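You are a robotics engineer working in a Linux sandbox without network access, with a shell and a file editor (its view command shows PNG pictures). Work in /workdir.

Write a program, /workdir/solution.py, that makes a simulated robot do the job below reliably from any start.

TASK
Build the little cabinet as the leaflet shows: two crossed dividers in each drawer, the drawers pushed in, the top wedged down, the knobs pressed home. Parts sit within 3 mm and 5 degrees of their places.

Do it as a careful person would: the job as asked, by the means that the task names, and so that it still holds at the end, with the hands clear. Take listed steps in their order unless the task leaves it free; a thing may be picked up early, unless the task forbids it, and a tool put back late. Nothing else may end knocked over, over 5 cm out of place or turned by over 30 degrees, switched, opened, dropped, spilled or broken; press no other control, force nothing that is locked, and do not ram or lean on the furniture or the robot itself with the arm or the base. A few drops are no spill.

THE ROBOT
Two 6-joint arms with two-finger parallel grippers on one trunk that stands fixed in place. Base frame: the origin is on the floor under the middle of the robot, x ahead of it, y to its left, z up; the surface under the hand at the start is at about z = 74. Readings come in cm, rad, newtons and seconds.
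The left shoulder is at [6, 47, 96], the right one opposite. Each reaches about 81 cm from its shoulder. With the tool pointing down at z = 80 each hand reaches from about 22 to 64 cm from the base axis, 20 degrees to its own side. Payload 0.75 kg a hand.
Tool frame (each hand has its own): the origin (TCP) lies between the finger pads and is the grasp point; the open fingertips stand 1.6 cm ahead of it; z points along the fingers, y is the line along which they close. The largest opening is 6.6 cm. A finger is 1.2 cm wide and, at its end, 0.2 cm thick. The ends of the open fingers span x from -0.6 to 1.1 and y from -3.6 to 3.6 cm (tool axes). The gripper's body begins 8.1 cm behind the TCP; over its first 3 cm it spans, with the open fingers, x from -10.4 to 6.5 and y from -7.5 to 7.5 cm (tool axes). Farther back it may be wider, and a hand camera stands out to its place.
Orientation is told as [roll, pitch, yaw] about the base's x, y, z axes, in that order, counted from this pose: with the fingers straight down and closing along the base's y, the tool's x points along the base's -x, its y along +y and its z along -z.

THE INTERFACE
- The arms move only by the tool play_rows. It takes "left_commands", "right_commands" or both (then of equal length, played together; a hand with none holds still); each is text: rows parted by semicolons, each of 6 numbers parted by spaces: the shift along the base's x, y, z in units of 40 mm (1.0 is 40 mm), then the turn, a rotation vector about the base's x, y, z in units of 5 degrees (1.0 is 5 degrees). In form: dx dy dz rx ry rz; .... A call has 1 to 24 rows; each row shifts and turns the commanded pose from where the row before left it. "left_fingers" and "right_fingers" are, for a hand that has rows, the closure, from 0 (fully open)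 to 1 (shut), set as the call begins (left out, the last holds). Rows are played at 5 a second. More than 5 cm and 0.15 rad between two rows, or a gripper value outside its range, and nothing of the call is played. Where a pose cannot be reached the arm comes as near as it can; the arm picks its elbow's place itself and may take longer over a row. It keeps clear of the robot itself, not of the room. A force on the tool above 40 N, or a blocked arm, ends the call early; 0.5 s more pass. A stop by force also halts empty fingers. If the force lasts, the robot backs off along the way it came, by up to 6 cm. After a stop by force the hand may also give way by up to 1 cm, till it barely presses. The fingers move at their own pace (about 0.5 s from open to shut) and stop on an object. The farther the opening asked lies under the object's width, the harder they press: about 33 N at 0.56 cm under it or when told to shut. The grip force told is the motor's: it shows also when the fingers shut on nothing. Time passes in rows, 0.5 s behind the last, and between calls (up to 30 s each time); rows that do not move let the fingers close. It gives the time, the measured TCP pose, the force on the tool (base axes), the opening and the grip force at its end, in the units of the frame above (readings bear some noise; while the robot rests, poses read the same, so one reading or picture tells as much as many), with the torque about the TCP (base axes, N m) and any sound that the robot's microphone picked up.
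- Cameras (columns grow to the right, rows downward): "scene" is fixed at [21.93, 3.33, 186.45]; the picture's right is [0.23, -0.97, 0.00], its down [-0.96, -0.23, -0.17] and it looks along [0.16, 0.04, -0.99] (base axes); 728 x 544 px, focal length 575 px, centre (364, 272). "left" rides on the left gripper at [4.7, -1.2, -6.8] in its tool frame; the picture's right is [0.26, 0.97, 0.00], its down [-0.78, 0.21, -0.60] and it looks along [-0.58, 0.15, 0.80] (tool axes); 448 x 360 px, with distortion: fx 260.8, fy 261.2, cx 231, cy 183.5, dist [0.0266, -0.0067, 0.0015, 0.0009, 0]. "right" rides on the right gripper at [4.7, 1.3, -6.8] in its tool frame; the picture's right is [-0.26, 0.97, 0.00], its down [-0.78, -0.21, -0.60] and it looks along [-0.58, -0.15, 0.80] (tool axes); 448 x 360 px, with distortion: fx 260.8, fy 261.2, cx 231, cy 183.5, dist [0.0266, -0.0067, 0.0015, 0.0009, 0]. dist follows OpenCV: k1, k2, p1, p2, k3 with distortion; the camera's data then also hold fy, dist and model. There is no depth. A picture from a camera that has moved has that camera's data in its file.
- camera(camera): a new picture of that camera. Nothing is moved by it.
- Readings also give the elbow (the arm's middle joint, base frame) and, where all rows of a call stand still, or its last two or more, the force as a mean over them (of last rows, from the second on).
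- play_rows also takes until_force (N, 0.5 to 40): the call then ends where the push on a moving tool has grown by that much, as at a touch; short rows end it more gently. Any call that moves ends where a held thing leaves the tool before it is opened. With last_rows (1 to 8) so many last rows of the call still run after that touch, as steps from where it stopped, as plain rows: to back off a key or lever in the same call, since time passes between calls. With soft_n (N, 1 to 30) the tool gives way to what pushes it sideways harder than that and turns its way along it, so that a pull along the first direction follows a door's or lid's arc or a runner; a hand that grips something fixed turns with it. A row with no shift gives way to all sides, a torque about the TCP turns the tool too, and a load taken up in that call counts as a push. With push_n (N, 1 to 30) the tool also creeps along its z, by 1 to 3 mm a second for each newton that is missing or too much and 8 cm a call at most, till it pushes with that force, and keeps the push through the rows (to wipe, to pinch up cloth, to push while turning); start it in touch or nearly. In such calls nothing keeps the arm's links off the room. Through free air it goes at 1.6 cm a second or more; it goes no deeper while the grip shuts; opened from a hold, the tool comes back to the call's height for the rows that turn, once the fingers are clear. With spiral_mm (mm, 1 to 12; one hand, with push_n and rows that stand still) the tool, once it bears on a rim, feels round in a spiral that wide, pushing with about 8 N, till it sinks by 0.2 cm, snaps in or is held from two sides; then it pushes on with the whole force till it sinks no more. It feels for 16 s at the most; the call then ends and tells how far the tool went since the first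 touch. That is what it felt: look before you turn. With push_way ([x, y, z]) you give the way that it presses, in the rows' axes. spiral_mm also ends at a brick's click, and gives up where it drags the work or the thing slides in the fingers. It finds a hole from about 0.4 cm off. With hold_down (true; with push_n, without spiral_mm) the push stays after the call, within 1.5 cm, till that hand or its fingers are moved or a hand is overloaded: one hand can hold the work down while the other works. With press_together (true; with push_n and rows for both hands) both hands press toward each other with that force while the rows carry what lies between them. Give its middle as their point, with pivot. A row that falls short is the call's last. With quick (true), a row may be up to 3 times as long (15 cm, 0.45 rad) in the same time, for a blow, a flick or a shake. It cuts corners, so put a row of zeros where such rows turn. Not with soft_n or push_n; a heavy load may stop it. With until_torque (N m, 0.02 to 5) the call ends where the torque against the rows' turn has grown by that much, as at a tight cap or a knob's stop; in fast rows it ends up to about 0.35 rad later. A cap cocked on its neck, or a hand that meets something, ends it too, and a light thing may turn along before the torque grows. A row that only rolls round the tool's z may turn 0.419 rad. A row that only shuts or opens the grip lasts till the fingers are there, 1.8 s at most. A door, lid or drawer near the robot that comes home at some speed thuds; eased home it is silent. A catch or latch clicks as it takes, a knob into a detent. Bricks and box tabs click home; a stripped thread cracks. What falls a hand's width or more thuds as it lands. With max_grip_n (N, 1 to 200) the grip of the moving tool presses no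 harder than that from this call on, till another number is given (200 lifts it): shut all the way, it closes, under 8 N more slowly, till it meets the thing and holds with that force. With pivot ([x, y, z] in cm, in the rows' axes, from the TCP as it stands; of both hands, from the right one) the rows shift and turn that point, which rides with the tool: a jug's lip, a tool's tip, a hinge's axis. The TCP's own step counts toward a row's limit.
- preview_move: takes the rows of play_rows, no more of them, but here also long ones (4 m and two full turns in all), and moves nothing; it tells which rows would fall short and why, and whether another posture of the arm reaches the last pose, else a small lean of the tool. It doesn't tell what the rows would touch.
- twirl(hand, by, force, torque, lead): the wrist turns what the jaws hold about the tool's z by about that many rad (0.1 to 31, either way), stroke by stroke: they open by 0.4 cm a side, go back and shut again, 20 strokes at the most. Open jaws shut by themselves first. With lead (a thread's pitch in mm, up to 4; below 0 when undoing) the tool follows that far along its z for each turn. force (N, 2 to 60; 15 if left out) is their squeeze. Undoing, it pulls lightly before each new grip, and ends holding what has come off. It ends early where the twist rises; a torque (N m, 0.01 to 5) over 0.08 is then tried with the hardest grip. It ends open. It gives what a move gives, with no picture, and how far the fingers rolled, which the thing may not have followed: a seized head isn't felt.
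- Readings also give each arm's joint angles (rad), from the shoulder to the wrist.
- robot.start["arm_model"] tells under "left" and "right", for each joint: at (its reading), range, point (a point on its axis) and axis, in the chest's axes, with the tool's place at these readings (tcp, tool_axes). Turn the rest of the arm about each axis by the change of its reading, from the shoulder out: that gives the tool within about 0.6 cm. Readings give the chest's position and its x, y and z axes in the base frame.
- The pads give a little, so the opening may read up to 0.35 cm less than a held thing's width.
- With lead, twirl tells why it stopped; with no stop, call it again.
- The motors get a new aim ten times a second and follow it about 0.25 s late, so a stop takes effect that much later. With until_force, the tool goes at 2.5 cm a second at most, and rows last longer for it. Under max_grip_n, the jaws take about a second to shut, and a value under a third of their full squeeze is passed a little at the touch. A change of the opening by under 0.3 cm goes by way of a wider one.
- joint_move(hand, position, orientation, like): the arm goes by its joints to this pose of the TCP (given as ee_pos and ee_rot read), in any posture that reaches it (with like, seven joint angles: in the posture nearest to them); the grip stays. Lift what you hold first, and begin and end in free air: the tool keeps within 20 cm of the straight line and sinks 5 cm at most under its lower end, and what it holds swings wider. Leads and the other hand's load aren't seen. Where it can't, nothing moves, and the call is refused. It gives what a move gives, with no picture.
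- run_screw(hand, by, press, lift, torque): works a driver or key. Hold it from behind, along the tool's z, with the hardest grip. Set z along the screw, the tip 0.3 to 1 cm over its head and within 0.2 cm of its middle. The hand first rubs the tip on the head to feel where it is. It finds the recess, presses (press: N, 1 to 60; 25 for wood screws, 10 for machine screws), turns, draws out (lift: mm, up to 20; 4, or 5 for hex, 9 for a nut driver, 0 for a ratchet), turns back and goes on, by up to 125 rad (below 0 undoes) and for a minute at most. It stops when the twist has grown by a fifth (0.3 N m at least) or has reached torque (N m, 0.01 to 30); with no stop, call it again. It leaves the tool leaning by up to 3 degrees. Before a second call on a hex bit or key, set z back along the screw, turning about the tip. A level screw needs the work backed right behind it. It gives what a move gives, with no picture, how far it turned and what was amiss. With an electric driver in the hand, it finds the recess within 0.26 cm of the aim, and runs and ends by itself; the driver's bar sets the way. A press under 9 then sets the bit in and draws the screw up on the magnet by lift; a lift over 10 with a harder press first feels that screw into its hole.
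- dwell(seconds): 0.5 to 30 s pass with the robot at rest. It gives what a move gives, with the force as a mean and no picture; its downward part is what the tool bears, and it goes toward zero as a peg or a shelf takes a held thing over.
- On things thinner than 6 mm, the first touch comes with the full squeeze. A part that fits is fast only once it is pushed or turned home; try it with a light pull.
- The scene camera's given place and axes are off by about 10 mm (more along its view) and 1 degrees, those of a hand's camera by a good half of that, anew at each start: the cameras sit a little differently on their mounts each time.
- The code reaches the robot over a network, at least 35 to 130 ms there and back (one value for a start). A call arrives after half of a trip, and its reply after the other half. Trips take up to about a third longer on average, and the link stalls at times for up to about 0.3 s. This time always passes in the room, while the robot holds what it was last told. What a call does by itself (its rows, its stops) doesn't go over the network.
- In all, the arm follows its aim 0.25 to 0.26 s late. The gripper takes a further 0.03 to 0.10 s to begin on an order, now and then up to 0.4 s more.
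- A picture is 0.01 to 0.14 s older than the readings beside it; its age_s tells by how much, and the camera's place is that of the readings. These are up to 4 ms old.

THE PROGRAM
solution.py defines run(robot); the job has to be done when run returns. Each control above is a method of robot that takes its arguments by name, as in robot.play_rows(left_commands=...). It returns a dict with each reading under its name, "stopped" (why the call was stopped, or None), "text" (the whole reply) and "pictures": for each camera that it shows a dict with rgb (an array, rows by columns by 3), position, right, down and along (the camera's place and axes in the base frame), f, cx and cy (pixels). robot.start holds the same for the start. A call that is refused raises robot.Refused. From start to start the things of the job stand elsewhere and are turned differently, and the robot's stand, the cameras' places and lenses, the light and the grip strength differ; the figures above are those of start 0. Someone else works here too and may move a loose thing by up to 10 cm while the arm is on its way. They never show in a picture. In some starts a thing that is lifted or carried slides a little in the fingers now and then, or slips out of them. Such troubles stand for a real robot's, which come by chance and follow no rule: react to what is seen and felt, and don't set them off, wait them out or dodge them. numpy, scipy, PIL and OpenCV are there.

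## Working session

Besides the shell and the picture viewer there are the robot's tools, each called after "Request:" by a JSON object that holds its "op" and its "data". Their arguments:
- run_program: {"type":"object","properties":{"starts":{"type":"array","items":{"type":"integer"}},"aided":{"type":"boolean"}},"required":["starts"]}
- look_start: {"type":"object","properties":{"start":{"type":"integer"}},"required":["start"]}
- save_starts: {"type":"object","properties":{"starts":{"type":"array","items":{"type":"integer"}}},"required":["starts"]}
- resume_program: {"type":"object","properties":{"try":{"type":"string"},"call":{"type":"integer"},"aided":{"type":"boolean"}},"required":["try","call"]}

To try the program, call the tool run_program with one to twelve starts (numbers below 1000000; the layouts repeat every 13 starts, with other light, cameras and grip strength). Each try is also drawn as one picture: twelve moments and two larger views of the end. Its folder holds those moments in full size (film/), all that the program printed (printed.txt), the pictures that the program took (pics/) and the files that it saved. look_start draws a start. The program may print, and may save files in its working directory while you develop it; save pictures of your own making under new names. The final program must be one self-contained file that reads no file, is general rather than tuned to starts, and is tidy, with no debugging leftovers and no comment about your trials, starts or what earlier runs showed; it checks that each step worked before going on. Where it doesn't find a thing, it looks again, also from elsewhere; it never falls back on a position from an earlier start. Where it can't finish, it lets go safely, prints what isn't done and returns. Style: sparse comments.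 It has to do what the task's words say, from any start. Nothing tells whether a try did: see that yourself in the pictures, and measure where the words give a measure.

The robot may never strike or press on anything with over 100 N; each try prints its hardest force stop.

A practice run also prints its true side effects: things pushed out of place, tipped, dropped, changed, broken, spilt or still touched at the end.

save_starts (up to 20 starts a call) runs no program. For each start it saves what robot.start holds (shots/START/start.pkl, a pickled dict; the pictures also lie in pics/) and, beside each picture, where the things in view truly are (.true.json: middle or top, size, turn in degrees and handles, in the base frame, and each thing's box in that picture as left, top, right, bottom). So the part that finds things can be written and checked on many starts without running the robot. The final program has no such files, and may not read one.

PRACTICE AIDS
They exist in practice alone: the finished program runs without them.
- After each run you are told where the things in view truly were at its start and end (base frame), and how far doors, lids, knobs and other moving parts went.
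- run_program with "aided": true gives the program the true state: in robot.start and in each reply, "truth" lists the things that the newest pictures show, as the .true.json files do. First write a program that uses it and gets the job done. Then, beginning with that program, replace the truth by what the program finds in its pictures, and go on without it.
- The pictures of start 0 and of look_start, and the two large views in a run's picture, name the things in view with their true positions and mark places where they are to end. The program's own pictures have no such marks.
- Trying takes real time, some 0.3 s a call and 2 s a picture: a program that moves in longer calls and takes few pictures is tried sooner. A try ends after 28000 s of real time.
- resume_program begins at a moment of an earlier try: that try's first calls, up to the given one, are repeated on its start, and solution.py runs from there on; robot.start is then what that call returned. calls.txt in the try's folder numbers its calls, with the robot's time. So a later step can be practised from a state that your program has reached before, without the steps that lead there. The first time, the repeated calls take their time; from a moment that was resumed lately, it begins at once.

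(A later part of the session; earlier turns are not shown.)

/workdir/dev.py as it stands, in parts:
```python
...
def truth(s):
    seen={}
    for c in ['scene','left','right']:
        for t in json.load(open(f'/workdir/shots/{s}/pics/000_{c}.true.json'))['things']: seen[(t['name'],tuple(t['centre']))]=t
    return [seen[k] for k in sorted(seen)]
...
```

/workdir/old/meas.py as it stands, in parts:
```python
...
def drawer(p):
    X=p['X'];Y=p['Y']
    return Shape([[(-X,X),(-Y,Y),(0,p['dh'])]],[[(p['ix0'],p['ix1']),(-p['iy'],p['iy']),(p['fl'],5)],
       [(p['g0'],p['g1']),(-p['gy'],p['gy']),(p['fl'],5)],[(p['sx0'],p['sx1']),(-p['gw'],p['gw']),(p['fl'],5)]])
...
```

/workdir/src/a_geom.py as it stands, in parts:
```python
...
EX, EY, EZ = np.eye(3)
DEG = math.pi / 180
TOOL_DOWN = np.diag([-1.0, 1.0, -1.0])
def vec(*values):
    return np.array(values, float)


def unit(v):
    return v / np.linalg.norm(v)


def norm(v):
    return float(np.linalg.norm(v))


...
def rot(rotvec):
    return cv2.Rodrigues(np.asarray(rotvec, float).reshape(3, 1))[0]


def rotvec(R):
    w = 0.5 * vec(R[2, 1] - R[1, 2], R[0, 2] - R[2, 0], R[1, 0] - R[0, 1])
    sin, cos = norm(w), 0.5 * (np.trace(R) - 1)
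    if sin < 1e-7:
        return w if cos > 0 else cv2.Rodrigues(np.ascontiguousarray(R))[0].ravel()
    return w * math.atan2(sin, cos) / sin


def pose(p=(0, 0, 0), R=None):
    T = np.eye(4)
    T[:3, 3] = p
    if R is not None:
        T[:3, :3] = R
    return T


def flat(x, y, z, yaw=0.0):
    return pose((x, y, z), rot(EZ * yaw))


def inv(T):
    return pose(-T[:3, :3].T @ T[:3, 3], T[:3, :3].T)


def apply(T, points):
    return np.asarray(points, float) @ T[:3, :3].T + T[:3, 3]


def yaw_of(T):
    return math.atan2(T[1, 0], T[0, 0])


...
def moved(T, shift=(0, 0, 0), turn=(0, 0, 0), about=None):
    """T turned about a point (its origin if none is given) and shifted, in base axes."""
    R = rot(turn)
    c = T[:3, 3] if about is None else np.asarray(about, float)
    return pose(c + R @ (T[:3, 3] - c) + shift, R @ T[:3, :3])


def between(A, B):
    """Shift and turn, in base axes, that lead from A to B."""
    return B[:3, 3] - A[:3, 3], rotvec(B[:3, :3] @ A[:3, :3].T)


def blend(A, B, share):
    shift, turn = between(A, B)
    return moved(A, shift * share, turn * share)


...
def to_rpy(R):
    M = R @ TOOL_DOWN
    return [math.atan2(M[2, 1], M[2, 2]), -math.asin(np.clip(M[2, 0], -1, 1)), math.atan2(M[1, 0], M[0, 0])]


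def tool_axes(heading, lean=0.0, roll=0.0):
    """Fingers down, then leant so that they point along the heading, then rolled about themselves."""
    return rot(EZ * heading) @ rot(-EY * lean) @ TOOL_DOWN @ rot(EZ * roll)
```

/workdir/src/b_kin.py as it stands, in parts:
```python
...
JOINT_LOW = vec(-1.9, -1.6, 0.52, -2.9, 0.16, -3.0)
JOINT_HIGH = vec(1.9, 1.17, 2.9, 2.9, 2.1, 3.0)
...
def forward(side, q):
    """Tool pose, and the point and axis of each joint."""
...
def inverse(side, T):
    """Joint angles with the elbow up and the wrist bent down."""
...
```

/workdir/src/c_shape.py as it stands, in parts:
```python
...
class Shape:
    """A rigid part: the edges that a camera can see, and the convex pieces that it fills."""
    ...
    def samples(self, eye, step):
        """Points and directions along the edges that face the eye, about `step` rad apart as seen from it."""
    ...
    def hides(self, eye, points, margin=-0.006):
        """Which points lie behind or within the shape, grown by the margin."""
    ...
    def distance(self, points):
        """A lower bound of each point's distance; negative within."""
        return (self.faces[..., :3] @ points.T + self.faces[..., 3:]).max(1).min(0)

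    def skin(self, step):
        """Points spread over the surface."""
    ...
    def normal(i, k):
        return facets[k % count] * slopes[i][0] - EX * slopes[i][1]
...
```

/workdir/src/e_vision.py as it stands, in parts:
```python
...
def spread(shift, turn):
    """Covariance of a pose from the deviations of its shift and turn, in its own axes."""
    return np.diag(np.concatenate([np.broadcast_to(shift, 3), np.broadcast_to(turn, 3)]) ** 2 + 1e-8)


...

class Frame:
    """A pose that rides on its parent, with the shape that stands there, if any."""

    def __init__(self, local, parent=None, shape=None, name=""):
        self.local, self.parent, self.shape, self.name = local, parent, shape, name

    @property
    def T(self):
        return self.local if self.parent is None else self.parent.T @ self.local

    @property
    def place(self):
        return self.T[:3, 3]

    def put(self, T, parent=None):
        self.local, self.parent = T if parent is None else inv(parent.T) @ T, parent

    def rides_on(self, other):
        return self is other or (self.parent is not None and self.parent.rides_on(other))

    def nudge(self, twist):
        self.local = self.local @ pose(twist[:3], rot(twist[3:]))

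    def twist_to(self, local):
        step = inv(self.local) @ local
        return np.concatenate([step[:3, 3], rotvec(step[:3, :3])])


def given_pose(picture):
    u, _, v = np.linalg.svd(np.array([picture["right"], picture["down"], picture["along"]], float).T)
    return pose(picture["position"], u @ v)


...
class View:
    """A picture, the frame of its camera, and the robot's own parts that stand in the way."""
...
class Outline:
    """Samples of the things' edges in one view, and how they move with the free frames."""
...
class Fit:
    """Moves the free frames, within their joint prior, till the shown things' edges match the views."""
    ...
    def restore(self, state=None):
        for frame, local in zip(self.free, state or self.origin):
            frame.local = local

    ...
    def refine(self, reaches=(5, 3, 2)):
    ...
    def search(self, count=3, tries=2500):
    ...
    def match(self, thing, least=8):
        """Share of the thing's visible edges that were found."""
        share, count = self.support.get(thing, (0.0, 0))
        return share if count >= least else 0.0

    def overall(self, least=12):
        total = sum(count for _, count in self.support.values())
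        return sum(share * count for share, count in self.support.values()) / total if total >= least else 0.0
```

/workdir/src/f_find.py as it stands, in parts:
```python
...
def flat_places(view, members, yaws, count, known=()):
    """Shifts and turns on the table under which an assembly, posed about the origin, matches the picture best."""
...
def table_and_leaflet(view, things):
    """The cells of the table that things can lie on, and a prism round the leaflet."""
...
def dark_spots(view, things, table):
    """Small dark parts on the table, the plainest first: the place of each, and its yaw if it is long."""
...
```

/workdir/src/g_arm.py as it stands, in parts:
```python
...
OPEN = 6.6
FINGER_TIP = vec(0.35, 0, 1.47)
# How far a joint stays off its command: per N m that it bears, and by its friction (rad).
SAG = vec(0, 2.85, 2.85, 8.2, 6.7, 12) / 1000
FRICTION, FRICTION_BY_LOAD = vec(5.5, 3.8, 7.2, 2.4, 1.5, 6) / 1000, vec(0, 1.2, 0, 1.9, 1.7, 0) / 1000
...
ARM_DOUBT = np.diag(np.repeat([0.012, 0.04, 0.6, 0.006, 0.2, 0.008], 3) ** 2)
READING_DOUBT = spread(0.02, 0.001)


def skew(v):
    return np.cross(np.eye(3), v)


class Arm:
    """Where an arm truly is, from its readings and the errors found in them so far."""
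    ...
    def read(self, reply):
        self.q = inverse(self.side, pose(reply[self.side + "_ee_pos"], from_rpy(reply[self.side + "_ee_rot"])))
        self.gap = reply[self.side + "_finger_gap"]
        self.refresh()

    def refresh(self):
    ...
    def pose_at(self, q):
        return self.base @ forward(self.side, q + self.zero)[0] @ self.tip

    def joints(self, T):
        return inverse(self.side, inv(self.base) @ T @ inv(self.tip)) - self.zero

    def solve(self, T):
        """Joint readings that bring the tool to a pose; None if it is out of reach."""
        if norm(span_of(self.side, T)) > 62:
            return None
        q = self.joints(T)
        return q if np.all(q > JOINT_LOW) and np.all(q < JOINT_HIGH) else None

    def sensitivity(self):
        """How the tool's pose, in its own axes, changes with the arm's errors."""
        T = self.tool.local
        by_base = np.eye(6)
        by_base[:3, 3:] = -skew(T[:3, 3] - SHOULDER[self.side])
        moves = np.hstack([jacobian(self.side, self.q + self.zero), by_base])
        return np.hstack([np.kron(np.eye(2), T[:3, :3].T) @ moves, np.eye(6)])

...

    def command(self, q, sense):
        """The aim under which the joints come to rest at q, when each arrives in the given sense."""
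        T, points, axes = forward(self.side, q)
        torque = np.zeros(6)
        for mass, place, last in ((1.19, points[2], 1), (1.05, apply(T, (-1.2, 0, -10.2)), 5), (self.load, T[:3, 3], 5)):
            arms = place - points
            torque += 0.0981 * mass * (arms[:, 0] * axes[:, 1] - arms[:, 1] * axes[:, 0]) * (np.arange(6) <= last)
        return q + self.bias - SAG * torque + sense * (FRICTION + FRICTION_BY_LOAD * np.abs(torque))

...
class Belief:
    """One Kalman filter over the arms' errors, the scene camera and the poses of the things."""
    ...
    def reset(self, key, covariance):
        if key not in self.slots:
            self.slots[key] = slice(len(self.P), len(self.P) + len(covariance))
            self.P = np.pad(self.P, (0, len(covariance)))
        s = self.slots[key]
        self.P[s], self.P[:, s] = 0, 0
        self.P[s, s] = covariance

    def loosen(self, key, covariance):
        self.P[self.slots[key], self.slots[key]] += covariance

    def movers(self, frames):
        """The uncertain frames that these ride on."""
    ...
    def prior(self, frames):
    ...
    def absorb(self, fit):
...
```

```bash
cd /workdir && python3 - <<'E'
import re
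p='src/a_geom.py';s=open(p).read()
s=s.replace('''def between(A, B):''','''def backed(T, distance):
    return moved(T, -distance * T[:3, 2])


def between(A, B):''')
s=s.replace('''def rotvec(R):''','''def skew(v):
    return np.cross(np.eye(3), v)


def rotvec(R):''')
open(p,'w').write(s)
p='src/g_arm.py';s=open(p).read()
s=s.replace('''def skew(v):
    return np.cross(np.eye(3), v)


''','')
s=s.replace("SAG = vec(0, 2.85,","SAG = vec(2.85, 2.85,")
s=s.replace('''    def command(self, q, sense):
        """The aim under which the joints come to rest at q, when each arrives in the given sense."""
        T, points, axes = forward(self.side, q)
        torque = np.zeros(6)
''','''    def command(self, q, sense, force=(0, 0, 0)):
        """The aim under which the joints rest at q, each having come in the given sense, and press with a force."""
        T, points, axes = forward(self.side, q)
        torque = -0.01 * np.cross(axes, T[:3, 3] - points) @ force
''')
s=s.replace('''READING_DOUBT =''','''ARM_DRIFT = np.diag(np.repeat([0, 0.0004, 0.01, 0, 0.01, 0.0004], 3) ** 2)
READING_DOUBT =''')
open(p,'w').write(s)
p='src/b_kin.py';s=open(p).read()
s=re.sub(r'JOINT_SIGN.*\n','',s)
open(p,'w').write(s)
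p='src/e_vision.py';s=open(p).read()
s=s.replace('''class Frame:''','''def spread_about(T, shift, turn):
    """The same, with the deviations told at the pose T within the frame."""
    carry = np.kron(np.eye(2), T[:3, :3])
    carry[:3, 3:] = skew(T[:3, 3]) @ T[:3, :3]
    return carry @ spread(shift, turn) @ carry.T


class Frame:''')
s=s.replace('''    def rides_on(self, other):''','''    @property
    def root(self):
        return self if self.parent is None else self.parent.root

    def rides_on(self, other):''')
open(p,'w').write(s)
E
cat > src/h_bench.py <<'E'
PARKED = {"left": pose((27, 56, 107), TOOL_DOWN), "right": pose((28, -52, 107), TOOL_DOWN)}
FAR = 3.0


class Trouble(Exception):
    """A step did not work; the job looks again and tries anew."""


def least_gap(cloud, radii, things, floor=True):
    """For each set of points, its least distance from the things and the table, up to FAR."""
    gaps = np.minimum((cloud[..., 2] - radii).min(1) - TABLE, FAR) if floor else np.full(len(cloud), FAR)
    low, high = (cloud - radii[:, None]).min(1) - FAR, (cloud + radii[:, None]).max(1) + FAR
    for thing in things:
        T, shape = thing.T, thing.shape
        middle, half = apply(T, shape.middle), np.abs(T[:3, :3]) @ (shape.high - shape.middle)
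        sets = np.nonzero(np.all((low < middle + half) & (high > middle - half), 1))[0]
        if len(sets):
            local = apply(inv(T), cloud[sets])
            beyond = np.abs(local - shape.middle) - (shape.high - shape.middle)
            apart = np.maximum(np.maximum(beyond[..., 0], beyond[..., 1]), beyond[..., 2])
            near = apart - radii < gaps[sets, None]
            if near.any():
                apart[near] = np.maximum(apart[near], shape.distance(local[near]))
            gaps[sets] = np.minimum(gaps[sets], (apart - radii).min(1))
    return gaps


def shortest_path(nodes, cost, passable, draw, rounds=(0, 25, 50)):
    """Nodes that lead from the first to the second, with more drawn as needed; None if none do."""
    known = {}
    for extra in rounds:
        nodes = nodes + [node for node in (draw() for _ in range(extra)) if node is not None]
        costs = np.array([[cost(a, b) for b in nodes] for a in nodes])
        for _ in range(60):
            for (i, j), free in known.items():
                if not free:
                    costs[i, j] = costs[j, i] = 0
            before = dijkstra(costs, indices=1, return_predecessors=True)[1]
            if before[0] < 0:
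                break
            path = [0]
            while path[-1] != 1:
                path.append(before[path[-1]])
            for i, j in zip(path, path[1:]):
                if (i, j) not in known:
                    known[i, j] = passable(nodes[i], nodes[j])
                if not known[i, j]:
                    break
            else:
                return [nodes[i] for i in path]
    return None


def rows_between(a, b):
    """About how many rows a straight run of the joints takes."""
    d = b - a
    return max(math.hypot(55 * d[0], 45 * d[1] + 25 * d[2], 22 * d[2], 12 * d[3], 15 * d[4]) / 4.5,
               math.hypot(abs(d[0]) * 0.5 + abs(d[5]) + 0.7 * abs(d[3]), d[1] + d[2] + d[4]) / 0.15)


def eased(count):
    share = np.arange(1, count + 1) / count
    return 0.2 * share + 0.8 * share ** 2 * (3 - 2 * share)


def lying(T, shift, turn, rise=0.0, tilt=0.0):
    """Covariance, in a thing's own axes, of shifts and turns on the table."""
    return spread_about(pose(R=T[:3, :3].T), (shift, shift, rise), (tilt, tilt, turn))


class Bench:
    """The robot, what it believes about the table, and the means to look and to move."""

    def __init__(self, robot):
        self.robot = robot
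        self.left, self.right = self.arms = [Arm("left"), Arm("right")]
        self.belief = Belief(self.arms)
        self.things, self.fixtures, self.table = [], [Frame(np.eye(4), None, STAND)], None
        self.scene_camera = Frame(given_pose(robot.start["pictures"]["scene"]))
        self.belief.reset(self.scene_camera, spread((0.8, 0.8, 1.3), 0.015))
        self.rng = np.random.default_rng(0)
        self.take(robot.start)

    def take(self, reply):
        for arm in self.arms:
            arm.read(reply)
        return reply

    def other(self, arm):
        return self.right if arm is self.left else self.left

    def add(self, thing, covariance):
        self.things.append(thing)
        self.belief.reset(thing, covariance)

    # Looking

    def view(self, arm=None):
        name = "scene" if arm is None else arm.side
        picture = self.take(self.robot.camera(camera=name))["pictures"][name]
        if arm is None:
            return View(picture, self.scene_camera, self.left.body + self.right.body)
        self.belief.loosen(arm, ARM_DRIFT)
        return View(picture, arm.camera, arm.fingers + self.other(arm).body)

    def fit(self, views, skip=(), near=False):
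        """The best match of all things in view, not yet believed."""
        shown = [thing for thing in self.things if not any(thing.rides_on(frame) for frame in skip)]
        counts = sum(np.bincount(Outline(view, shown, self.things, step=8).owner, minlength=len(shown))
                     for view in views)
        shown = [thing for thing, count in zip(shown, counts) if count > 3]
        free = self.belief.movers([view.frame for view in views] + shown)
        fit = Fit(views, shown, self.things, free, self.belief.prior(free)[1])
        doubt = 0 if near else fit.doubt()
        if doubt > 6:
            return fit.search(6, 8000)
        return fit.search(2, 1500) if doubt > 1.8 else fit.refine((4, 3, 2))

    def learn(self, views, near=False):
        """Updates the belief from the views; tells how well each thing in them matched."""
        for thing in self.things:
            if thing.parent is None:
                self.belief.loosen(thing, lying(thing.T, 0.006, 0.0006))
        fit = self.fit(views, near=near)
        matches = {thing: fit.match(thing) for thing, (_, count) in fit.support.items() if count >= 8}
        poor = [thing for thing, share in matches.items() if share < 0.4]
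        if poor and len(poor) < len(matches):
            fit.restore()
            fit = self.fit(views, poor, near)
        if fit.overall() > 0.5:
            self.belief.absorb(fit)
            return matches
        fit.restore()
        return dict.fromkeys(matches, 0.0)

    def look(self, *arms):
        self.views = [self.view(arm) for arm in arms]
        return self.learn(self.views)

    # Keeping clear

    def cargo(self, arm):
        back = inv(arm.tool.T)
        return [(thing.shape, back @ thing.T) for thing in self.things if thing.rides_on(arm.tool)]

    def obstacles(self, skip=()):
        return [thing for thing in self.things if not any(thing.rides_on(frame) for frame in skip)] + self.fixtures

    def clearance(self, arm, qs, gap=None, cargo=(), skip=(), alone=False):
        """The least distance of the arm from everything else, at each posture."""
        cloud, radii = arm.cloud(qs, arm.gap if gap is None else gap, cargo)
        gaps = least_gap(cloud, radii, self.obstacles([arm.tool, *skip]))
        return gaps if alone else np.minimum(gaps, least_gap(cloud, radii + 1.5, self.other(arm).body, False))

    def route(self, arm, goal, gap, margin=1.8):
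        """Postures that lead to the goal by straight runs of the joints; None if there is no way."""
        cargo, ends = self.cargo(arm), np.array([arm.q, goal])
        at_ends = self.clearance(arm, ends, gap, cargo) - 0.15
        if at_ends[1] < -0.4:
            return None
        places = np.array([arm.pose_at(q)[:3, 3] for q in ends])
        upright = arm.held is not None and arm.held.shape is DRAWER

        def passable(a, b):
            qs = np.linspace(a, b, 3 + int(rows_between(a, b) * 2.5))
            poses = np.array([arm.pose_at(q) for q in qs])
            if upright and (poses @ arm.held.local)[:, 2, 2].min() < 0.85:
                return False
            away = np.linalg.norm(poses[:, None, :3, 3] - places, axis=2)
            needed = np.minimum((at_ends + 0.25 * away).min(1), margin)
            return all(np.all(self.clearance(arm, qs[k::3], gap, cargo) > needed[k::3]) for k in (1, 2, 0))

        def allowed(q):
            return q if np.all(q > JOINT_LOW) and np.all(q < JOINT_HIGH) else None

        def draw():
            return allowed(ends[0] + (ends[1] - ends[0]) * self.rng.uniform(size=6)
                           + self.rng.normal(vec(0, -0.35, 0, 0, 0, 0), vec(0.35, 0.3, 0.3, 0.2, 0.3, 0.2)))

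        nodes = list(ends)
        for q in ends:
            T = arm.pose_at(q)
            nodes += [arm.solve(moved(T, way)) for way in (4 * EZ, 10 * EZ, 18 * EZ, -6 * T[:3, 2], -13 * T[:3, 2])]
            nodes += [allowed(q - vec(0, lift, 0, 0, -lift * (q[4] < 1.6), 0)) for lift in (0.15, 0.35)]
        return shortest_path([q for q in nodes if q is not None], lambda a, b: rows_between(a, b) + 2, passable, draw)

    # Moving

    def place_joints(self, arm, T):
        """Sets the commanded pose anew, wherever it was."""
        self.take(self.robot.joint_move(hand=arm.side, position=T[:3, 3].tolist(), orientation=to_rpy(T[:3, :3])))
        arm.aim, arm.bias = T, np.zeros(6)

    def play(self, arm, aims, gap=None):
        rows = []
        for q in aims:
            T = forward(arm.side, q)[0]
            shift, turn = between(arm.aim, T)
            count = 1 + int(max(norm(shift) / 4.9, norm(turn) / 0.148))
            rows += [" ".join(f"{v / count:.6f}" for v in (*(shift / 4), *(turn / DEG / 5)))] * count
            arm.aim = T
        fingers = {} if gap is None else {arm.side + "_fingers": float(np.clip(1 - gap / OPEN, 0, 1))}
        for first in range(0, len(rows), 24):
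            reply = self.take(self.robot.play_rows(**{arm.side + "_commands": ";".join(rows[first:first + 24])}, **fingers))
            if reply["stopped"]:
                self.place_joints(arm, forward(arm.side, arm.command(arm.q, 0))[0])
                raise Trouble(f"the {arm.side} arm was stopped: {reply['stopped']}")

    def follow(self, arm, qs, gap=None, force=(0, 0, 0)):
        """Runs through the postures, one a row, making up for sag and friction."""
        at, aims = arm.q, []
        for q in qs:
            sense = np.clip((q - at) / 0.002, -1, 1)
            at = np.where(np.abs(sense) == 1, q, at)
            aims.append(arm.command(q, sense, force))
        self.play(arm, aims, gap)

    def travel(self, arm, goal, gap=None):
        """Goes to a posture by a free way; the other arm makes room if it must."""
        if goal is None:
            raise Trouble(f"the {arm.side} arm cannot reach")
        path = self.route(arm, goal, gap)
        if path is None and self.park(self.other(arm)):
            path = self.route(arm, goal, gap)
        if path is None:
            raise Trouble(f"the {arm.side} arm finds no free way")
        self.run_along(arm, path, gap)

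    def run_along(self, arm, path, gap=None):
        self.follow(arm, [a + (b - a) * share for a, b in zip(path, path[1:])
                          for share in eased(2 + int(1.3 * rows_between(a, b)))], gap)

    def park(self, arm):
        """Takes the arm out of the way; tells whether it moved."""
        goal = arm.solve(PARKED[arm.side])
        path = self.route(arm, goal, None) if rows_between(arm.q, goal) > 1 else None
        if path:
            self.run_along(arm, path)
        return bool(path)

    def line(self, arm, start, end, step):
        shift, turn = between(start, end)
        count = 1 + int(max(norm(shift), 15 * norm(turn)) / step)
        qs = [arm.joints(blend(start, end, (k + 1) / count)) for k in range(count)]
        if np.any(np.array(qs) < JOINT_LOW - 0.15) or np.any(np.array(qs) > JOINT_HIGH + 0.08):
            raise Trouble(f"the {arm.side} arm cannot reach")
        return qs

    def slide(self, arm, T, step=1.2, gap=None, force=(0, 0, 0)):
        """Moves the tool straight to a pose; the fingers go first."""
        self.follow(arm, [arm.q] * (0 if gap is None else 2) + self.line(arm, arm.tool.T, T, step), gap, force)

    def settle(self, arm, T, tolerance=0.1, point=FINGER_TIP, tries=3):
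        """Corrects the tool in free air till a point on it is where it should be."""
        goal = arm.joints(T)
        for _ in range(tries):
            if norm(apply(T, point) - apply(arm.tool.T, point)) < tolerance:
                break
            moving = np.abs(goal - arm.q) > 0.002
            self.follow(arm, [goal])
            arm.bias += 0.3 * np.clip(goal - arm.q, -0.01, 0.01) * moving

    def rest(self, arm, gap=None, rows=2):
        """Stays where the arm is, without pressing, while the fingers move."""
        self.follow(arm, [arm.q] * rows, gap)
E
cat > src/i_survey.py <<'E'
def panel_rack():
    rack = Frame(flat(0, 0, TABLE), None, PANEL_RACK, "panel rack")
    return [rack, Frame(pose((0, 6, 2.2)), rack, SIDES[1], "left side"),
            Frame(pose((0, -1, 2.2)), rack, SIDES[-1], "right side"),
            Frame(flat(0, -6.0, 0.55, -math.pi / 2), rack, BACK, "back")]


def divider_rack():
    rack = Frame(flat(0, 0, TABLE), None, DIVIDER_RACK, "divider rack")
    kinds = (LONG_DIVIDER, "long divider"), (SHORT_DIVIDER, "short divider")
    return [rack] + [Frame(pose((4.5 * k - 11.22, 0, 0.6)), rack, *kinds[k % 2]) for k in range(6)]


def single(shape, name):
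    return [Frame(flat(0, 0, TABLE - shape.low[2]), None, shape, name)]


def strain(qs):
    """How near the postures come to the joints' limits."""
    qs = np.reshape(qs, (-1, 6))
    return float(np.exp(-np.minimum(qs - JOINT_LOW, JOINT_HIGH - qs) / 0.12).sum(1).max())


class Survey(Bench):
    """Finds the parts and learns the errors of the cameras and the arms."""

    def all_of(self, *shapes):
        return [thing for thing in self.things if thing.shape in shapes]

    def find_mounts(self):
        for arm in self.arms:
            view = View(self.robot.start["pictures"][arm.side], arm.camera)
            Fit([view], arm.fingers, arm.fingers, [arm.camera], spread((0.5, 0.5, 0.9), 0.007), 3).search(4, 4000)

    def spot(self, view, members, yaws, count=4):
        """Puts an assembly where the scene picture shows it; tells how well it matches there."""
        root, rest, results = members[0], members[0].local, []
        known = [thing for thing in self.things if thing not in members]
        for T in flat_places(view, members, np.array(yaws) * DEG, count, known):
            root.local = T @ rest
            fit = Fit([view], members, members + known, [root], lying(root.T, 0.6, 0.06), 3).refine((4, 3, 2))
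            results.append((fit.score, fit.overall(), root.local))
        _, match, root.local = max(results, key=lambda result: result[0])
        return match

    def find_large_parts(self):
        view, nearly_square = self.view(), range(-20, 21, 5)
        wanted = [(single(DRAWER, "drawer"), range(0, 360, 5)) for _ in range(3)] + [
            (single(TOP, "top"), range(0, 180, 5)), (single(FOOT, "foot"), range(0, 180, 5)),
            (panel_rack(), nearly_square), (divider_rack(), nearly_square), (single(KNOB_BLOCK, "block"), nearly_square)]
        for members, yaws in wanted:
            if self.spot(view, members, yaws) < 0.55:
                raise Trouble(f"the {members[0].name} is not to be seen")
            self.add(members[0], lying(members[0].T, 6, 0.2, 0.02, 0.002))
            for part in members[1:]:
                self.add(part, spread(0.07, (0.015, 0.03 if part.shape is BACK else 0.01, 0.01)))
        self.learn([view], near=True)
        return view

    def vantages(self, arm, point, distance):
        """Postures from which the hand's camera looks at the point, and the camera's pose at each."""
        for heading, lean, roll in itertools.product(range(0, 360, 30), (0, 22, 44, 66), (0, 60, 180, 300)):
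            if lean or not roll:
                T = pose(R=tool_axes(heading * DEG, lean * DEG, roll * DEG))
                camera = T @ arm.camera.local
                T[:3, 3] = point - distance * camera[:3, 2] - camera[:3, 3]
                q = arm.solve(T) if camera[2, 2] < -0.15 else None
                if q is not None:
                    yield q, T @ arm.camera.local

    def observe(self, arm, subjects, point, distance=17.0, liking=lambda along: 0.0):
        """Brings a hand's camera to where it sees most of the subjects' edges near the point."""
        near = [t for t in self.obstacles([arm.tool]) + self.other(arm).body
                if norm(apply(t.T, t.shape.middle) - point) < distance + t.shape.radius + 5]
        options = [(0.5 * strain(q) + 0.02 * rows_between(arm.q, q) - liking(camera[:3, 2]) + extra, q, camera[:3, 3])
                   for scale, extra in ((1, 0), (1.4, 0.5)) for q, camera in self.vantages(arm, point, scale * distance)]
        rated = []
        for cost, q, eye in sorted(options, key=lambda option: option[0]):
            if len(rated) < 14 and self.clearance(arm, [q], None if arm.held else OPEN, self.cargo(arm))[0] > 1.5:
                for subject in subjects:
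                    points = apply(subject.T, subject.shape.samples(apply(inv(subject.T), eye), 0.04)[0])
                    points = points[np.linalg.norm(points - point, axis=1) < 0.55 * distance]
                    for thing in near:
                        points = points[~thing.shape.hides(apply(inv(thing.T), eye), apply(inv(thing.T), points))]
                    cost -= math.log(len(points) + 1) / len(subjects)
                rated.append((cost, q))
        for _, q in sorted(rated, key=lambda option: option[0])[:3]:
            path = self.route(arm, q, None if arm.held else OPEN)
            if path:
                self.run_along(arm, path, None if arm.held else OPEN)
                return True
        return False

    def find_arm_errors(self):
        """Looks at the parts from several sides with each hand."""
        foot, top, rack, dividers = (self.all_of(shape)[0] for shape in (FOOT, TOP, PANEL_RACK, DIVIDER_RACK))
        drawers = sorted(self.all_of(DRAWER), key=lambda drawer: drawer.place[0])
        tours = {self.right: ((top, 20, 60), (foot, 80, 45), (rack, -20, 45), (top, 120, 70), (rack, 40, 70)),
                 self.left: ((drawers[1], -20, 60), (foot, -80, 45), (dividers, 20, 45), (drawers[0], -120, 70),
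                             (drawers[2], -40, 70))}
        for arm, tour in tours.items():
            good = 0
            for thing, heading, dip in tour:
                wanted = rot(EZ * heading * DEG) @ rot(EY * dip * DEG) @ EX
                if self.observe(arm, [thing], thing.place + EZ * (8 if thing is rack else 1), 27 if good < 2 else 22,
                                lambda along: 6 * along @ wanted):
                    good += self.look(arm).get(thing, 0) > 0.5
            self.park(arm)
            if good < 3:
                raise Trouble(f"the {arm.side} hand's camera does not find the parts")
E
cat > src/j_plan.py <<'E'
STAND_OFF, LIFT, HOVER = 5.0, 2.6, 1.2
HALF_TURN = flat(0, 0, 0, math.pi)


class Grip:
    """A way to hold a part: the tool's pose in the part's axes, the width held, and what speaks against it."""

    def __init__(self, tip, across, ahead, width, cost):
        R = np.column_stack([np.cross(across, ahead), across, ahead])
        self.T, self.width, self.cost = pose(tip - R @ FINGER_TIP, R), width, cost
        self.opening, self.parting = width + 1.7, width + 1.0


def fan(tips, across, width, most, ahead=-EZ, cost=0.0):
    """Grips at each tip place, leant about the line of closing by up to so many degrees."""
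    return [Grip(vec(*tip), flip * across, rot(across * lean * DEG) @ ahead, width, cost + (lean / 70) ** 2)
            for tip in tips for lean in range(-most, most + 1, 10) for flip in (1, -1)]


class Kind:
    """How parts of one shape are handled: their mass, their grips, and the turns that leave them the same."""

    def __init__(self, mass, grips, likes=(HALF_TURN,)):
        self.mass, self.grips, self.likes = mass, grips, [np.eye(4), *likes]


KINDS = {
    FOOT: Kind(0.31, fan([(0, y, -1.3) for y in (-8.83, 8.83)], EY, 1.93, 40)),
    SIDES[1]: Kind(0.11, fan([(0, 0, 12.4)], EY, 1.2, 70), ()),
    SIDES[-1]: Kind(0.11, fan([(0, 0, 12.4)], EY, 1.2, 70), ()),
    BACK: Kind(0.065, fan([(0, 0, 10.6)], EX, 0.6, 60) + fan([(0, y, 10.6) for y in (-2, 2)], EX, 0.6, 60, cost=0.5)),
    TOP: Kind(0.19, fan([(0, 0, 2.1)], EX, 1.6, 50)),
    DRAWER: Kind(0.17, fan([(-4.05, y, 1.6) for y in (-1.8, 1.8)], EX, 1.6, 50), ()),
    LONG_DIVIDER: Kind(0.012, fan([(0, y, 1.5) for y in (-1.4, 1.4)], EX, 0.6, 50)),
    SHORT_DIVIDER: Kind(0.008, fan([(0, y, 1.5) for y in (-1.8, 1.8)], EX, 0.6, 50)),
}


class Seat(Frame):
    """Where a part belongs: the way in and its leading point, in its own axes, and its travel from the first touch."""

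    def __init__(self, local, parent, depth, lead=(0, 0, 0), way=-EZ):
        super().__init__(local, parent)
        self.depth, self.lead, self.own_way = depth, vec(*lead), way

    @property
    def way(self):
        return self.T[:3, :3] @ self.own_way

    def short_by(self, distance):
        return moved(self.T, -distance * self.way)


class Plan:
    def __init__(self, cost, arm, grip, like, short):
        self.cost, self.arm, self.grip, self.like, self.short = cost, arm, grip, like, short


class Planner(Survey):
    """Chooses the hand and the grip with which a part can be both taken and placed."""

    def room(self, arm, qs, gap, skip=()):
        """The cost of how near the hand comes to things; infinite if it would touch."""
        least = self.clearance(arm, qs, gap, skip=skip, alone=True).min()
        return math.inf if least < 0.12 else 2 * math.exp(-least / 0.25)

    def room_at(self, arm, thing, T, qs, gap):
        """The same, with the thing standing at another pose."""
        local, parent = thing.local, thing.parent
        thing.put(T)
        cost = self.room(arm, qs, gap)
        thing.local, thing.parent = local, parent
        return cost

    def plan(self, thing, seat, start=None, shorts=(0.0,), arms=None):
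        """The best plan that takes the thing from its start to the seat, or so far short of it; None if none."""
        kind, start = KINDS[thing.shape], thing.T if start is None else start
        lift = 0.0 if thing.shape is FOOT else LIFT
        options = []
        for arm, grip in itertools.product(arms or self.arms, kind.grips):
            for short in shorts:
                T = seat.short_by(short) @ grip.T
                placing = arm.reach(T, backed(T, 4), seat.short_by(seat.depth + HOVER) @ grip.T)
                for like in kind.likes if placing else ():
                    T = start @ like @ grip.T
                    taking = arm.reach(T, backed(T, STAND_OFF), moved(T, lift * EZ))
                    if taking:
                        cost = grip.cost + strain(placing) + strain(taking) + 0.3 * short + 0.1 * abs(taking[0][5] - placing[0][5])
                        options.append((Plan(cost, arm, grip, like, short), taking, placing))
        best, known = None, {}
        for plan, taking, placing in sorted(options, key=lambda option: option[0].cost)[:150]:
            if best and best.cost < plan.cost:
                break
            key = plan.arm, plan.grip, plan.short
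            if key not in known:
                known[key] = (self.room_at(plan.arm, thing, seat.short_by(plan.short), placing[:2], plan.grip.parting)
                              + self.room(plan.arm, placing[2:], plan.grip.width, [thing]))
            plan.cost += known[key]
            if plan.cost < math.inf:
                plan.cost += self.room_at(plan.arm, thing, start, taking[:2], plan.grip.opening)
            if plan.cost < (best.cost if best else math.inf):
                best = plan
        return best
E
python3 - <<'E'
p='/workdir/src/g_arm.py';s=open(p).read()
s=s.replace('''    def sensitivity(self):''','''    def reach(self, *poses):
        """The joint readings for all the poses; None if one is out of reach."""
        qs = list(itertools.takewhile(lambda q: q is not None, map(self.solve, poses)))
        return qs if len(qs) == len(poses) and np.ptp(qs, axis=0).max() < 1.5 else None

    def sensitivity(self):''')
open(p,'w').write(s)
E
```

```text
(no output)
```

```bash
cd /workdir && cat > src/k_hands.py <<'E'
class Hands(Planner):
    """Takes parts, feels them into their seats and lets them go."""

    def unsure(self, thing, shift, turn):
        """Allows that the thing has moved, in the ways that are open to it."""
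        holder = next((arm for arm in self.arms if arm.held is thing), None)
        if holder:
            tip = inv(thing.local) @ pose(FINGER_TIP - EZ)
            covariance = spread_about(tip, (shift, 0.1 * shift, shift), (0.2 * turn, turn, 0.2 * turn))
        elif thing.parent is None:
            covariance = lying(thing.T, shift, turn)
        else:
            covariance = spread(0.5 * shift, 0.5 * turn)
        self.belief.loosen(thing, covariance)

    def confirm(self, things, *arms):
        """Looks, and widens the search till the things are found in the pictures."""
        matches = self.look(*arms)
        for widening in ((0.4, 0.08), (1.2, 0.25), None):
            lost = [thing for thing in things if matches.get(thing, 0) < 0.5]
            if not lost:
                return
            if widening is None:
                raise Trouble(f"the {lost[0].name} is not where it was")
            for thing in lost:
                self.unsure(thing, *widening)
            matches = self.learn(self.views)

    def check_hold(self, arm):
        if not -0.45 < arm.gap - arm.grip.width < 0.3:
            raise Trouble(f"the {arm.held.name} is not held")

    def grasp(self, thing, plan):
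        arm, grip = plan.arm, plan.grip

        def target():
            return thing.T @ plan.like @ grip.T
        self.travel(arm, arm.solve(backed(target(), STAND_OFF)), grip.opening)
        for _ in range(3):
            self.unsure(thing, 0.06, 0.01)
            self.confirm([thing], arm)
            if norm(backed(target(), STAND_OFF)[:3, 3] - arm.tool.place) < 0.8:
                break
            self.slide(arm, backed(target(), STAND_OFF))
        self.follow(arm, self.line(arm, backed(target(), STAND_OFF), backed(target(), 1), 1.0)
                    + self.line(arm, backed(target(), 1), target(), 0.5))
        self.settle(arm, target(), 0.13)
        self.rest(arm, 0, 3)
        slip = inv(arm.tool.T) @ target() @ pose(FINGER_TIP)
        thing.put(arm.tool.T @ pose(slip[:3, 3] * (1, 0, 1), rot(EY * rotvec(slip[:3, :3])[1]))
                  @ inv(grip.T @ pose(FINGER_TIP)), arm.tool)
        self.belief.reset(thing, spread_about(grip.T @ pose(FINGER_TIP), (0.1, 0.05, 0.1), (0.015, 0.02, 0.015)))
        arm.held, arm.grip = thing, grip
        self.check_hold(arm)

    def pick(self, thing, plan):
        self.grasp(thing, plan)
        plan.arm.load = KINDS[thing.shape].mass
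        self.slide(plan.arm, moved(plan.arm.tool.T, LIFT * EZ), 0.6)
        self.check_hold(plan.arm)

    def release(self, arm, parent, T=None):
        thing, arm.load = arm.held, 0.0
        self.rest(arm, rows=1)
        thing.put(thing.T if T is None else T, parent)
        self.rest(arm, arm.grip.parting, 1)
        arm.held = None
        self.slide(arm, backed(arm.tool.T, 4), 0.8)

    def carrying(self, arm, T):
        """The tool's pose that brings the held thing to a pose."""
        return T @ inv(arm.held.local)

    def lag(self, arm, seat):
        """How far the held thing is short of its seat, and how far beside its way."""
        off = apply(inv(seat.T) @ arm.held.T, seat.lead) - seat.lead
        along = off @ seat.own_way
        return -along, off - along * seat.own_way

    def approach(self, arm, seat, watched=False):
        """Carries the held thing to just before its seat and lines it up by sight."""
        self.travel(arm, arm.solve(self.carrying(arm, seat.short_by(seat.depth + HOVER))))
        self.check_hold(arm)
        self.unsure(arm.held, 0.1, 0.03)
        self.unsure(seat.root, 0.05, 0.005)
        self.confirm([arm.held, seat.parent], arm)
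        if watched:
            point = apply(seat.short_by(seat.depth), seat.lead)
            own = unit(point - arm.camera.place)
            if self.observe(self.other(arm), [arm.held, seat.parent], point, liking=lambda along: -2 * abs(along @ own)):
                self.look(self.other(arm))
                return self.arms
        return [arm]

    def peck(self, arm, seat, eyes, play=0.07, tries=12):
        """Dips the held thing toward its seat, each time where a hit is likeliest, till it enters."""
        errors = self.rng.standard_t(3, (300, 3)) * 0.05 * (1 - np.abs(seat.own_way))
        odds, offset = np.ones(len(errors)), np.zeros(3)
        kinship = np.exp(-np.sum((errors[:, None] - errors) ** 2, 2) / (2 * play ** 2))

        def aim(short):
            return self.carrying(arm, seat.short_by(short) @ pose(offset))
        for attempt in range(tries):
            self.slide(arm, aim(seat.depth + 0.4), 0.5)
            if attempt % 3 == 1:
                self.unsure(arm.held, 0.04, 0.015)
                self.unsure(seat.root, 0.05, 0.005)
                self.confirm([arm.held], *eyes)
            self.settle(arm, aim(seat.depth + 0.4), 0.09, apply(arm.held.local, seat.lead), 2)
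            self.follow(arm, self.line(arm, aim(seat.depth + 0.4), aim(seat.depth - 0.55), 0.35))
            self.check_hold(arm)
            short, beside = self.lag(arm, seat)
            if short < seat.depth - 0.25:
                return
            odds *= 1 - 0.75 * np.all(np.abs(beside - errors) < play, 1)
            offset = errors[np.argmax(kinship @ odds)]
        raise Trouble(f"the {arm.held.name} does not enter")

    def drive(self, arm, seat, short=0.0, force=3.0):
        """Pushes the entered thing on along its way, rocking it where it sticks."""
        offset = self.lag(arm, seat)[1].clip(-0.1, 0.1)

        def aim(distance):
            return self.carrying(arm, seat.short_by(distance) @ pose(offset))
        self.slide(arm, aim(short - 0.15), 0.5)
        for attempt in range(5):
            self.check_hold(arm)
            left = self.lag(arm, seat)[0]
            if left < short + 0.12:
                return
            point = apply(arm.held.T, seat.lead)
            self.follow(arm, [arm.joints(moved(aim(max(short - 0.1, left - 0.4 * k)), self.rng.normal(0, 0.1, 3),
                                               self.rng.normal(0, 0.012, 3), point)) for k in range(6)],
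                        force=seat.way * force * (attempt + 1) / 2)
        if self.lag(arm, seat)[0] > short + 0.3:
            raise Trouble(f"the {arm.held.name} sticks")

    def mount(self, thing, seat, shorts=(0.0,), watched=False):
        """Takes a part to its seat; gives the plan that it followed."""
        plan = self.plan(thing, seat, shorts=shorts)
        if plan is None:
            raise Trouble(f"no grip brings the {thing.name} to its place")
        arm = plan.arm
        self.pick(thing, plan)
        self.peck(arm, seat, self.approach(arm, seat, watched))
        self.drive(arm, seat, plan.short)
        self.release(arm, seat.parent, seat.short_by(plan.short))
        self.belief.reset(thing, spread_about(pose(seat.lead), 0.12, 0.015))
        self.confirm([thing], arm)
        return plan
E
cat > src/l_job.py <<'E'
BUILDING_ROOM = Shape([((-7, 8), (-10.6, 10.6), (-2.2, 17)), ((-18, 0), (-7.5, 7.5), (-0.6, 13))])


class Job(Hands):
    """The leaflet's steps."""

    def named(self, name):
        return next(thing for thing in self.things if thing.name == name)

    def gaps_at(self, shape, poses, things):
        """The least distance of a shape from the things, at each pose."""
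        points = shape.skin(1.2)
        cloud = np.array([apply(T, points) for T in poses])
        return least_gap(cloud, np.zeros(len(points)), things, False)

    def sites(self, foot, things):
        """Poses of the foot at which there is room to build, the handiest first."""
        places = [vec(x, y, yaw * DEG) for x in np.arange(38, 53, 2.0) for y in np.arange(-6, 15, 1.0)
                  for yaw in range(-20, 21, 10)]
        poses = [flat(x, y, TABLE + FOOT_HEIGHT, yaw) for x, y, yaw in places]
        gaps = self.gaps_at(BUILDING_ROOM, poses, things)
        costs = [((x - 42) / 6) ** 2 + ((y - 1) / 5) ** 2 + ((yaw - 0.05) / 0.25) ** 2 + 4 * math.exp(-max(gap, 0) / 0.8)
                 for (x, y, yaw), gap in zip(places, gaps)]
        return [poses[k] for k in np.argsort(costs) if gaps[k] > 0.3]

    def dragging(self, foot, plan, site):
        """Poses through which the foot can be slid to the site; None if there is no way."""
        start, things = foot.T @ plan.like, self.obstacles([foot])
        at_start = self.gaps_at(FOOT, [start], things)[0]

        def cost(a, b):
            shift, turn = between(a, b)
            return norm(shift) + 10 * norm(turn) + 1

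        def passable(a, b):
            poses = [blend(a, b, share) for share in np.linspace(0, 1, 2 + int(cost(a, b)))]
            needed = [min(0.7, at_start - 0.1 + 0.1 * (cost(start, T) - 1)) for T in poses]
            qs = [plan.arm.solve(T @ plan.grip.T) for T in poses]
            return (all(q is not None for q in qs) and np.abs(np.diff(qs, axis=0)).max() < 0.6
                    and np.all(self.gaps_at(FOOT, poses, things) > needed)
                    and self.clearance(plan.arm, qs, plan.grip.width, skip=[foot], alone=True).min() > 0.6)

        def draw():
            T = moved(blend(start, site, self.rng.uniform()), self.rng.normal(0, (6, 4, 0)), EZ * self.rng.normal(0, 0.3))
            return T if self.gaps_at(FOOT, [T], things)[0] > 0.8 and apply(T, FOOT.corners)[:, 0].min() > self.near_edge - 3 else None
        return shortest_path([start, site], cost, passable, draw, (0, 40, 80))

    def set_foot(self):
        foot = self.named("foot")
        self.near_edge = FIELD[self.table][:, 0].min()
        for site in self.sites(foot, self.obstacles([foot]))[:8]:
            plan = self.plan(foot, Seat(site, None, 0.0))
            if plan and self.dragging(foot, plan, site):
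                break
        else:
            raise Trouble("the foot cannot be moved to a place with room to build")
        arm = plan.arm
        path = self.dragging(foot, plan, site)
        self.grasp(foot, plan)
        arm.load = KINDS[FOOT].mass / 2
        poses = [self.carrying(arm, T) for T in path]
        self.follow(arm, [q for a, b in zip(poses, poses[1:]) for q in self.line(arm, a, b, 1.0)])
        self.settle(arm, poses[-1], 0.3)
        self.release(arm, None, flat(*foot.place[:2], TABLE + FOOT_HEIGHT, yaw_of(foot.T)))
        self.belief.reset(foot, lying(foot.T, 0.4, 0.05, 0.03, 0.003))
        self.confirm([foot], arm)

    def set_side(self, sign):
        self.mount(self.all_of(SIDES[sign])[0], Seat(pose((0, sign * SIDE_Y, 0)), self.named("foot"), TENON_DEPTH,
                                                     (0, 0, -TENON_DEPTH)), watched=True)

    def set_back(self):
        self.mount(self.named("back"), Seat(pose((GROOVE_X, 0, 0)), self.named("foot"), SIDE_HEIGHT), watched=True)

    def set_divider(self, drawer, shape):
        divider = next(thing for thing in self.all_of(shape) if thing.root.shape is not DRAWER)
        yaw = 0.0 if shape is LONG_DIVIDER else math.pi / 2
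        self.mount(divider, Seat(flat(CROSSING_X, 0, DRAWER_FLOOR, yaw), drawer, DRAWER_HEIGHT - DRAWER_FLOOR))

    def set_drawer(self, drawer, level):
        seat = Seat(pose((-0.6, 0, RUNNER_TOPS[level] + 0.1)), self.named("foot"), 9.85, (DRAWER_HALF, 0, 1.8), EX)
        return self.mount(drawer, seat, shorts=(0.0, 2.0, 3.5, 4.3, 5.0), watched=True)

    def set_top(self):
        self.mount(self.named("top"), Seat(pose((0, 0, SIDE_HEIGHT)), self.named("foot"), TENON_TOP - SIDE_HEIGHT), watched=True)

    def begin(self):
        self.find_mounts()
        for arm in self.arms:
            self.place_joints(arm, PARKED[arm.side])
        view = self.find_large_parts()
        self.table, leaflet = table_and_leaflet(view, self.things)
        if leaflet:
            self.fixtures.append(Frame(np.eye(4), None, leaflet))
        self.spots = dark_spots(view, self.things, self.table)
E
cat > mock.py <<'E'
exec(open('/workdir/dev.py').read())
class FakeRobot:
    def __init__(s,n): s.start=start(n)
class Mock(Job):
    verbose=True
    def __init__(s,n):
        s.n=n;s.t=0;s.calls=0;s.pics=0;s.worst=9;s.trace=[]
        super().__init__(FakeRobot(n))
    def place_joints(s,arm,T):
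        arm.q=inverse(arm.side,T);arm.refresh();s.t+=2
    def follow(s,arm,qs,gap=None,force=(0,0,0)):
        s.t+=0.2*len(qs)+0.6;s.calls+=1
        if gap is not None:
            arm.gap=gap if gap>0 else s._w
        arm.q=np.array(qs[-1]);arm.refresh()
    def grasp(s,thing,plan):
        s._w=plan.grip.width
        if s.verbose:
            T=thing.T@plan.like@plan.grip.T
            print('   ',thing.name,plan.arm.side,'cost %.2f lean %.0f short %.1f'%(plan.cost,math.acos(-T[2,2])/DEG,plan.short),'tip',apply(plan.grip.T,FINGER_TIP),'z',plan.grip.T[:3,2],'x',plan.grip.T[:3,0])
        super().grasp(thing,plan)
    def look(s,*arms):
        s.pics+=len(arms);s.views=[];return {t:1.0 for t in s.things}
    def setup(s):
        for arm in s.arms: s.place_joints(arm,PARKED[arm.side])
        n=s.n
        for t in truth(n):
            x,y,z=t['centre'];a=(t['yaw']+90)*DEG;nm=t['name']
            M=None
            if nm=='cabinet foot': M=single(FOOT,'foot')
            if nm=='cabinet top': M=single(TOP,'top')
            if nm=='drawer box': M=single(DRAWER,'drawer')
            if nm=='cabinet back': M=panel_rack();y+=6.2;a=0
            if M:
                M[0].local=flat(x,y,0,a)@M[0].local
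                for m in M: s.add(m,spread(0.1,0.01))
        x,y,z=[t for t in truth(n) if t['name']=='long divider'][0]['centre']
        M=divider_rack();M[0].local=flat(x+11.22,y,74)
        for m in M: s.add(m,spread(0.1,0.01))
        edge=s.named('panel rack').place[0]-27.3
        s.table=(FIELD[...,0]>edge)&(FIELD[...,1]>-45)&(FIELD[...,0]<75)
        s.fixtures.append(Frame(np.eye(4),None,Shape(pieces=[[(x+0.25*r,y,74+r) for x,y in((67,0),(67,45),(80,0),(80,45)) for r in(0,30)]])))
if __name__=='__main__':
  for n in map(int,sys.argv[1:]):
    m=Mock(n);m.setup();print('start',n,[ (t.name,t.place[:2].round(0).tolist(),round(yaw_of(t.T)/DEG)) for t in m.things if t.parent is None])
    D=sorted(m.all_of(DRAWER),key=lambda d:d.place[0])
    steps=[('survey',lambda:None),('foot',m.set_foot),('sideL',lambda:m.set_side(1)),('sideR',lambda:m.set_side(-1)),('back',m.set_back)]
    steps+=[('div',lambda d=d,sh=sh:m.set_divider(d,sh)) for d in D for sh in(LONG_DIVIDER,SHORT_DIVIDER)]
    def dr(k):
        m.set_drawer(D[k],k);D[k].local=pose((-0.6,0,RUNNER_TOPS[k]))
    steps+=[('drawer',lambda k=k:dr(k)) for k in range(3)]+[('top',m.set_top)]
    for name,f in steps:
        t=time.time();t0=m.t
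        try: f()
        except Trouble as e: print('  !!',name,e);break
        print('  ',name,'cpu %.1f sim %.0f'%(time.time()-t,m.t-t0),m.named('foot').place[:2] if name=='foot' else '',round(yaw_of(m.named('foot').T)/DEG) if name=='foot' else '')
    print('total',m.t,m.calls,m.pics)
E
python3 mock.py 0
```

```text
start 0 [('panel rack', [51.0, -14.0], 0), ('foot', [51.0, 8.0], 168), ('top', [33.0, -11.0], -5), ('drawer', [32.0, 27.0], -6), ('drawer', [44.0, 28.0], -1), ('drawer', [56.0, 28.0], -2), ('divider rack', [42.0, 44.0], 0)]
   survey cpu 0.0 sim 0  
  !! foot the foot cannot be moved to a place with room to build
total 4 0 0
```

```bash
cd /workdir && cat > t9.py <<'E'
exec(open('mock.py').read().split("if __name__")[0])
m=Mock(0);m.setup();foot=m.named('foot')
S=m.sites(foot,m.obstacles([foot]));print(len(S),[(T[:2,3].tolist(),round(yaw_of(T)/DEG)) for T in S[:8]])
for arm in m.arms:
  for g in KINDS[FOOT].grips:
    T=foot.T@g.T
    qs=arm.reach(T,backed(T,5))
    if qs: print(arm.side,apply(g.T,FINGER_TIP),g.T[:3,2],qs[0],m.clearance(arm,qs,g.opening,alone=True),m.clearance(arm,qs,g.width+0.6,alone=True))
E
python3 t9.py
```

```text
44 [([48.0, 8.0], 0), ([50.0, 8.0], 0), ([48.0, 6.0], 0), ([46.0, 7.0], 10), ([48.0, 7.0], 0), ([50.0, 9.0], 0), ([48.0, 9.0], 0), ([50.0, 7.0], 0)]
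left [ 0.   -8.83 -1.3 ] [ 0.  0. -1.] [-0.582  0.966  1.008  0.     1.167  2.769] [-0.151  3.   ] [0.288 3.   ]
left [ 0.   -8.83 -1.3 ] [ 0.  0. -1.] [-0.577  0.994  0.952  0.     1.195 -0.368] [-0.151  3.   ] [0.288 3.   ]
left [ 0.   -8.83 -1.3 ] [-0.174  0.    -0.985] [-0.608  0.849  1.26   0.088  0.873  2.692] [-0.139  2.853] [0.288 3.   ]
left [ 0.   -8.83 -1.3 ] [-0.174  0.    -0.985] [-0.603  0.868  1.218  0.085  0.896 -0.441] [-0.151  2.704] [0.288 3.   ]
left [ 0.   -8.83 -1.3 ] [-0.342  0.    -0.94 ] [-0.636  0.773  1.458  0.251  0.606  2.53 ] [-0.138  2.474] [0.231 2.938]
left [ 0.   -8.83 -1.3 ] [-0.342  0.    -0.94 ] [-0.631  0.784  1.424  0.241  0.627 -0.595] [-0.151  2.506] [0.162 2.751]
left [ 0.   -8.83 -1.3 ] [-0.5    0.    -0.866] [-0.667  0.732  1.616  0.63   0.384  2.145] [-0.287  2.311] [-0.287  2.66 ]
left [ 0.   -8.83 -1.3 ] [-0.5    0.    -0.866] [-0.661  0.737  1.589  0.595  0.4   -0.955] [-0.151  2.194] [0.103 2.556]
left [ 0.   -8.83 -1.3 ] [-0.643  0.    -0.766] [-0.698  0.726  1.738  1.446  0.309  1.316] [-0.546  1.051] [-0.546  1.051]
left [ 0.   -8.83 -1.3 ] [-0.643  0.    -0.766] [-0.692  0.725  1.718  1.381  0.309 -1.754] [-0.311  1.864] [-0.136  2.119]
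left [ 0.    8.83 -1.3 ] [-0.342  0.    -0.94 ] [-0.915  1.132  0.724  0.261  1.031  2.33 ] [-0.685 -0.685] [-0.685 -0.685]
left [ 0.    8.83 -1.3 ] [-0.342  0.    -0.94 ] [-0.908  1.161  0.656  0.254  1.066 -0.792] [-0.702 -0.676] [-0.702 -0.676]
left [ 0.    8.83 -1.3 ] [-0.5    0.    -0.866] [-0.954  1.037  0.977  0.497  0.791  2.104] [-0.631  1.006] [-0.631  1.006]
left [ 0.    8.83 -1.3 ] [-0.5    0.    -0.866] [-0.947  1.049  0.939  0.482  0.811 -1.012] [-0.679  0.687] [-0.679  0.687]
left [ 0.    8.83 -1.3 ] [-0.643  0.    -0.766] [-0.992  1.     1.137  0.845  0.651  1.759] [-0.366  2.213] [-0.105  2.213]
left [ 0.    8.83 -1.3 ] [-0.643  0.    -0.766] [-0.985  1.003  1.112  0.823  0.661 -1.35 ] [-0.368  2.217] [-0.368  2.217]
right [ 0.    8.83 -1.3 ] [-0.5    0.    -0.866] [ 0.981  1.146  0.752 -0.548  1.099 -1.733] [-0.631  1.006] [-0.631  1.006]
right [ 0.    8.83 -1.3 ] [-0.5    0.    -0.866] [ 0.971  1.153  0.726 -0.542  1.111  1.389] [-0.679  0.687] [-0.679  0.687]
right [ 0.    8.83 -1.3 ] [-0.643  0.    -0.766] [ 1.03   1.135  0.853 -0.779  1.045 -1.533] [-0.366  2.213] [-0.105  2.213]
right [ 0.    8.83 -1.3 ] [-0.643  0.    -0.766] [ 1.021  1.134  0.838 -0.773  1.051  1.589] [-0.368  2.217] [-0.368  2.217]
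```

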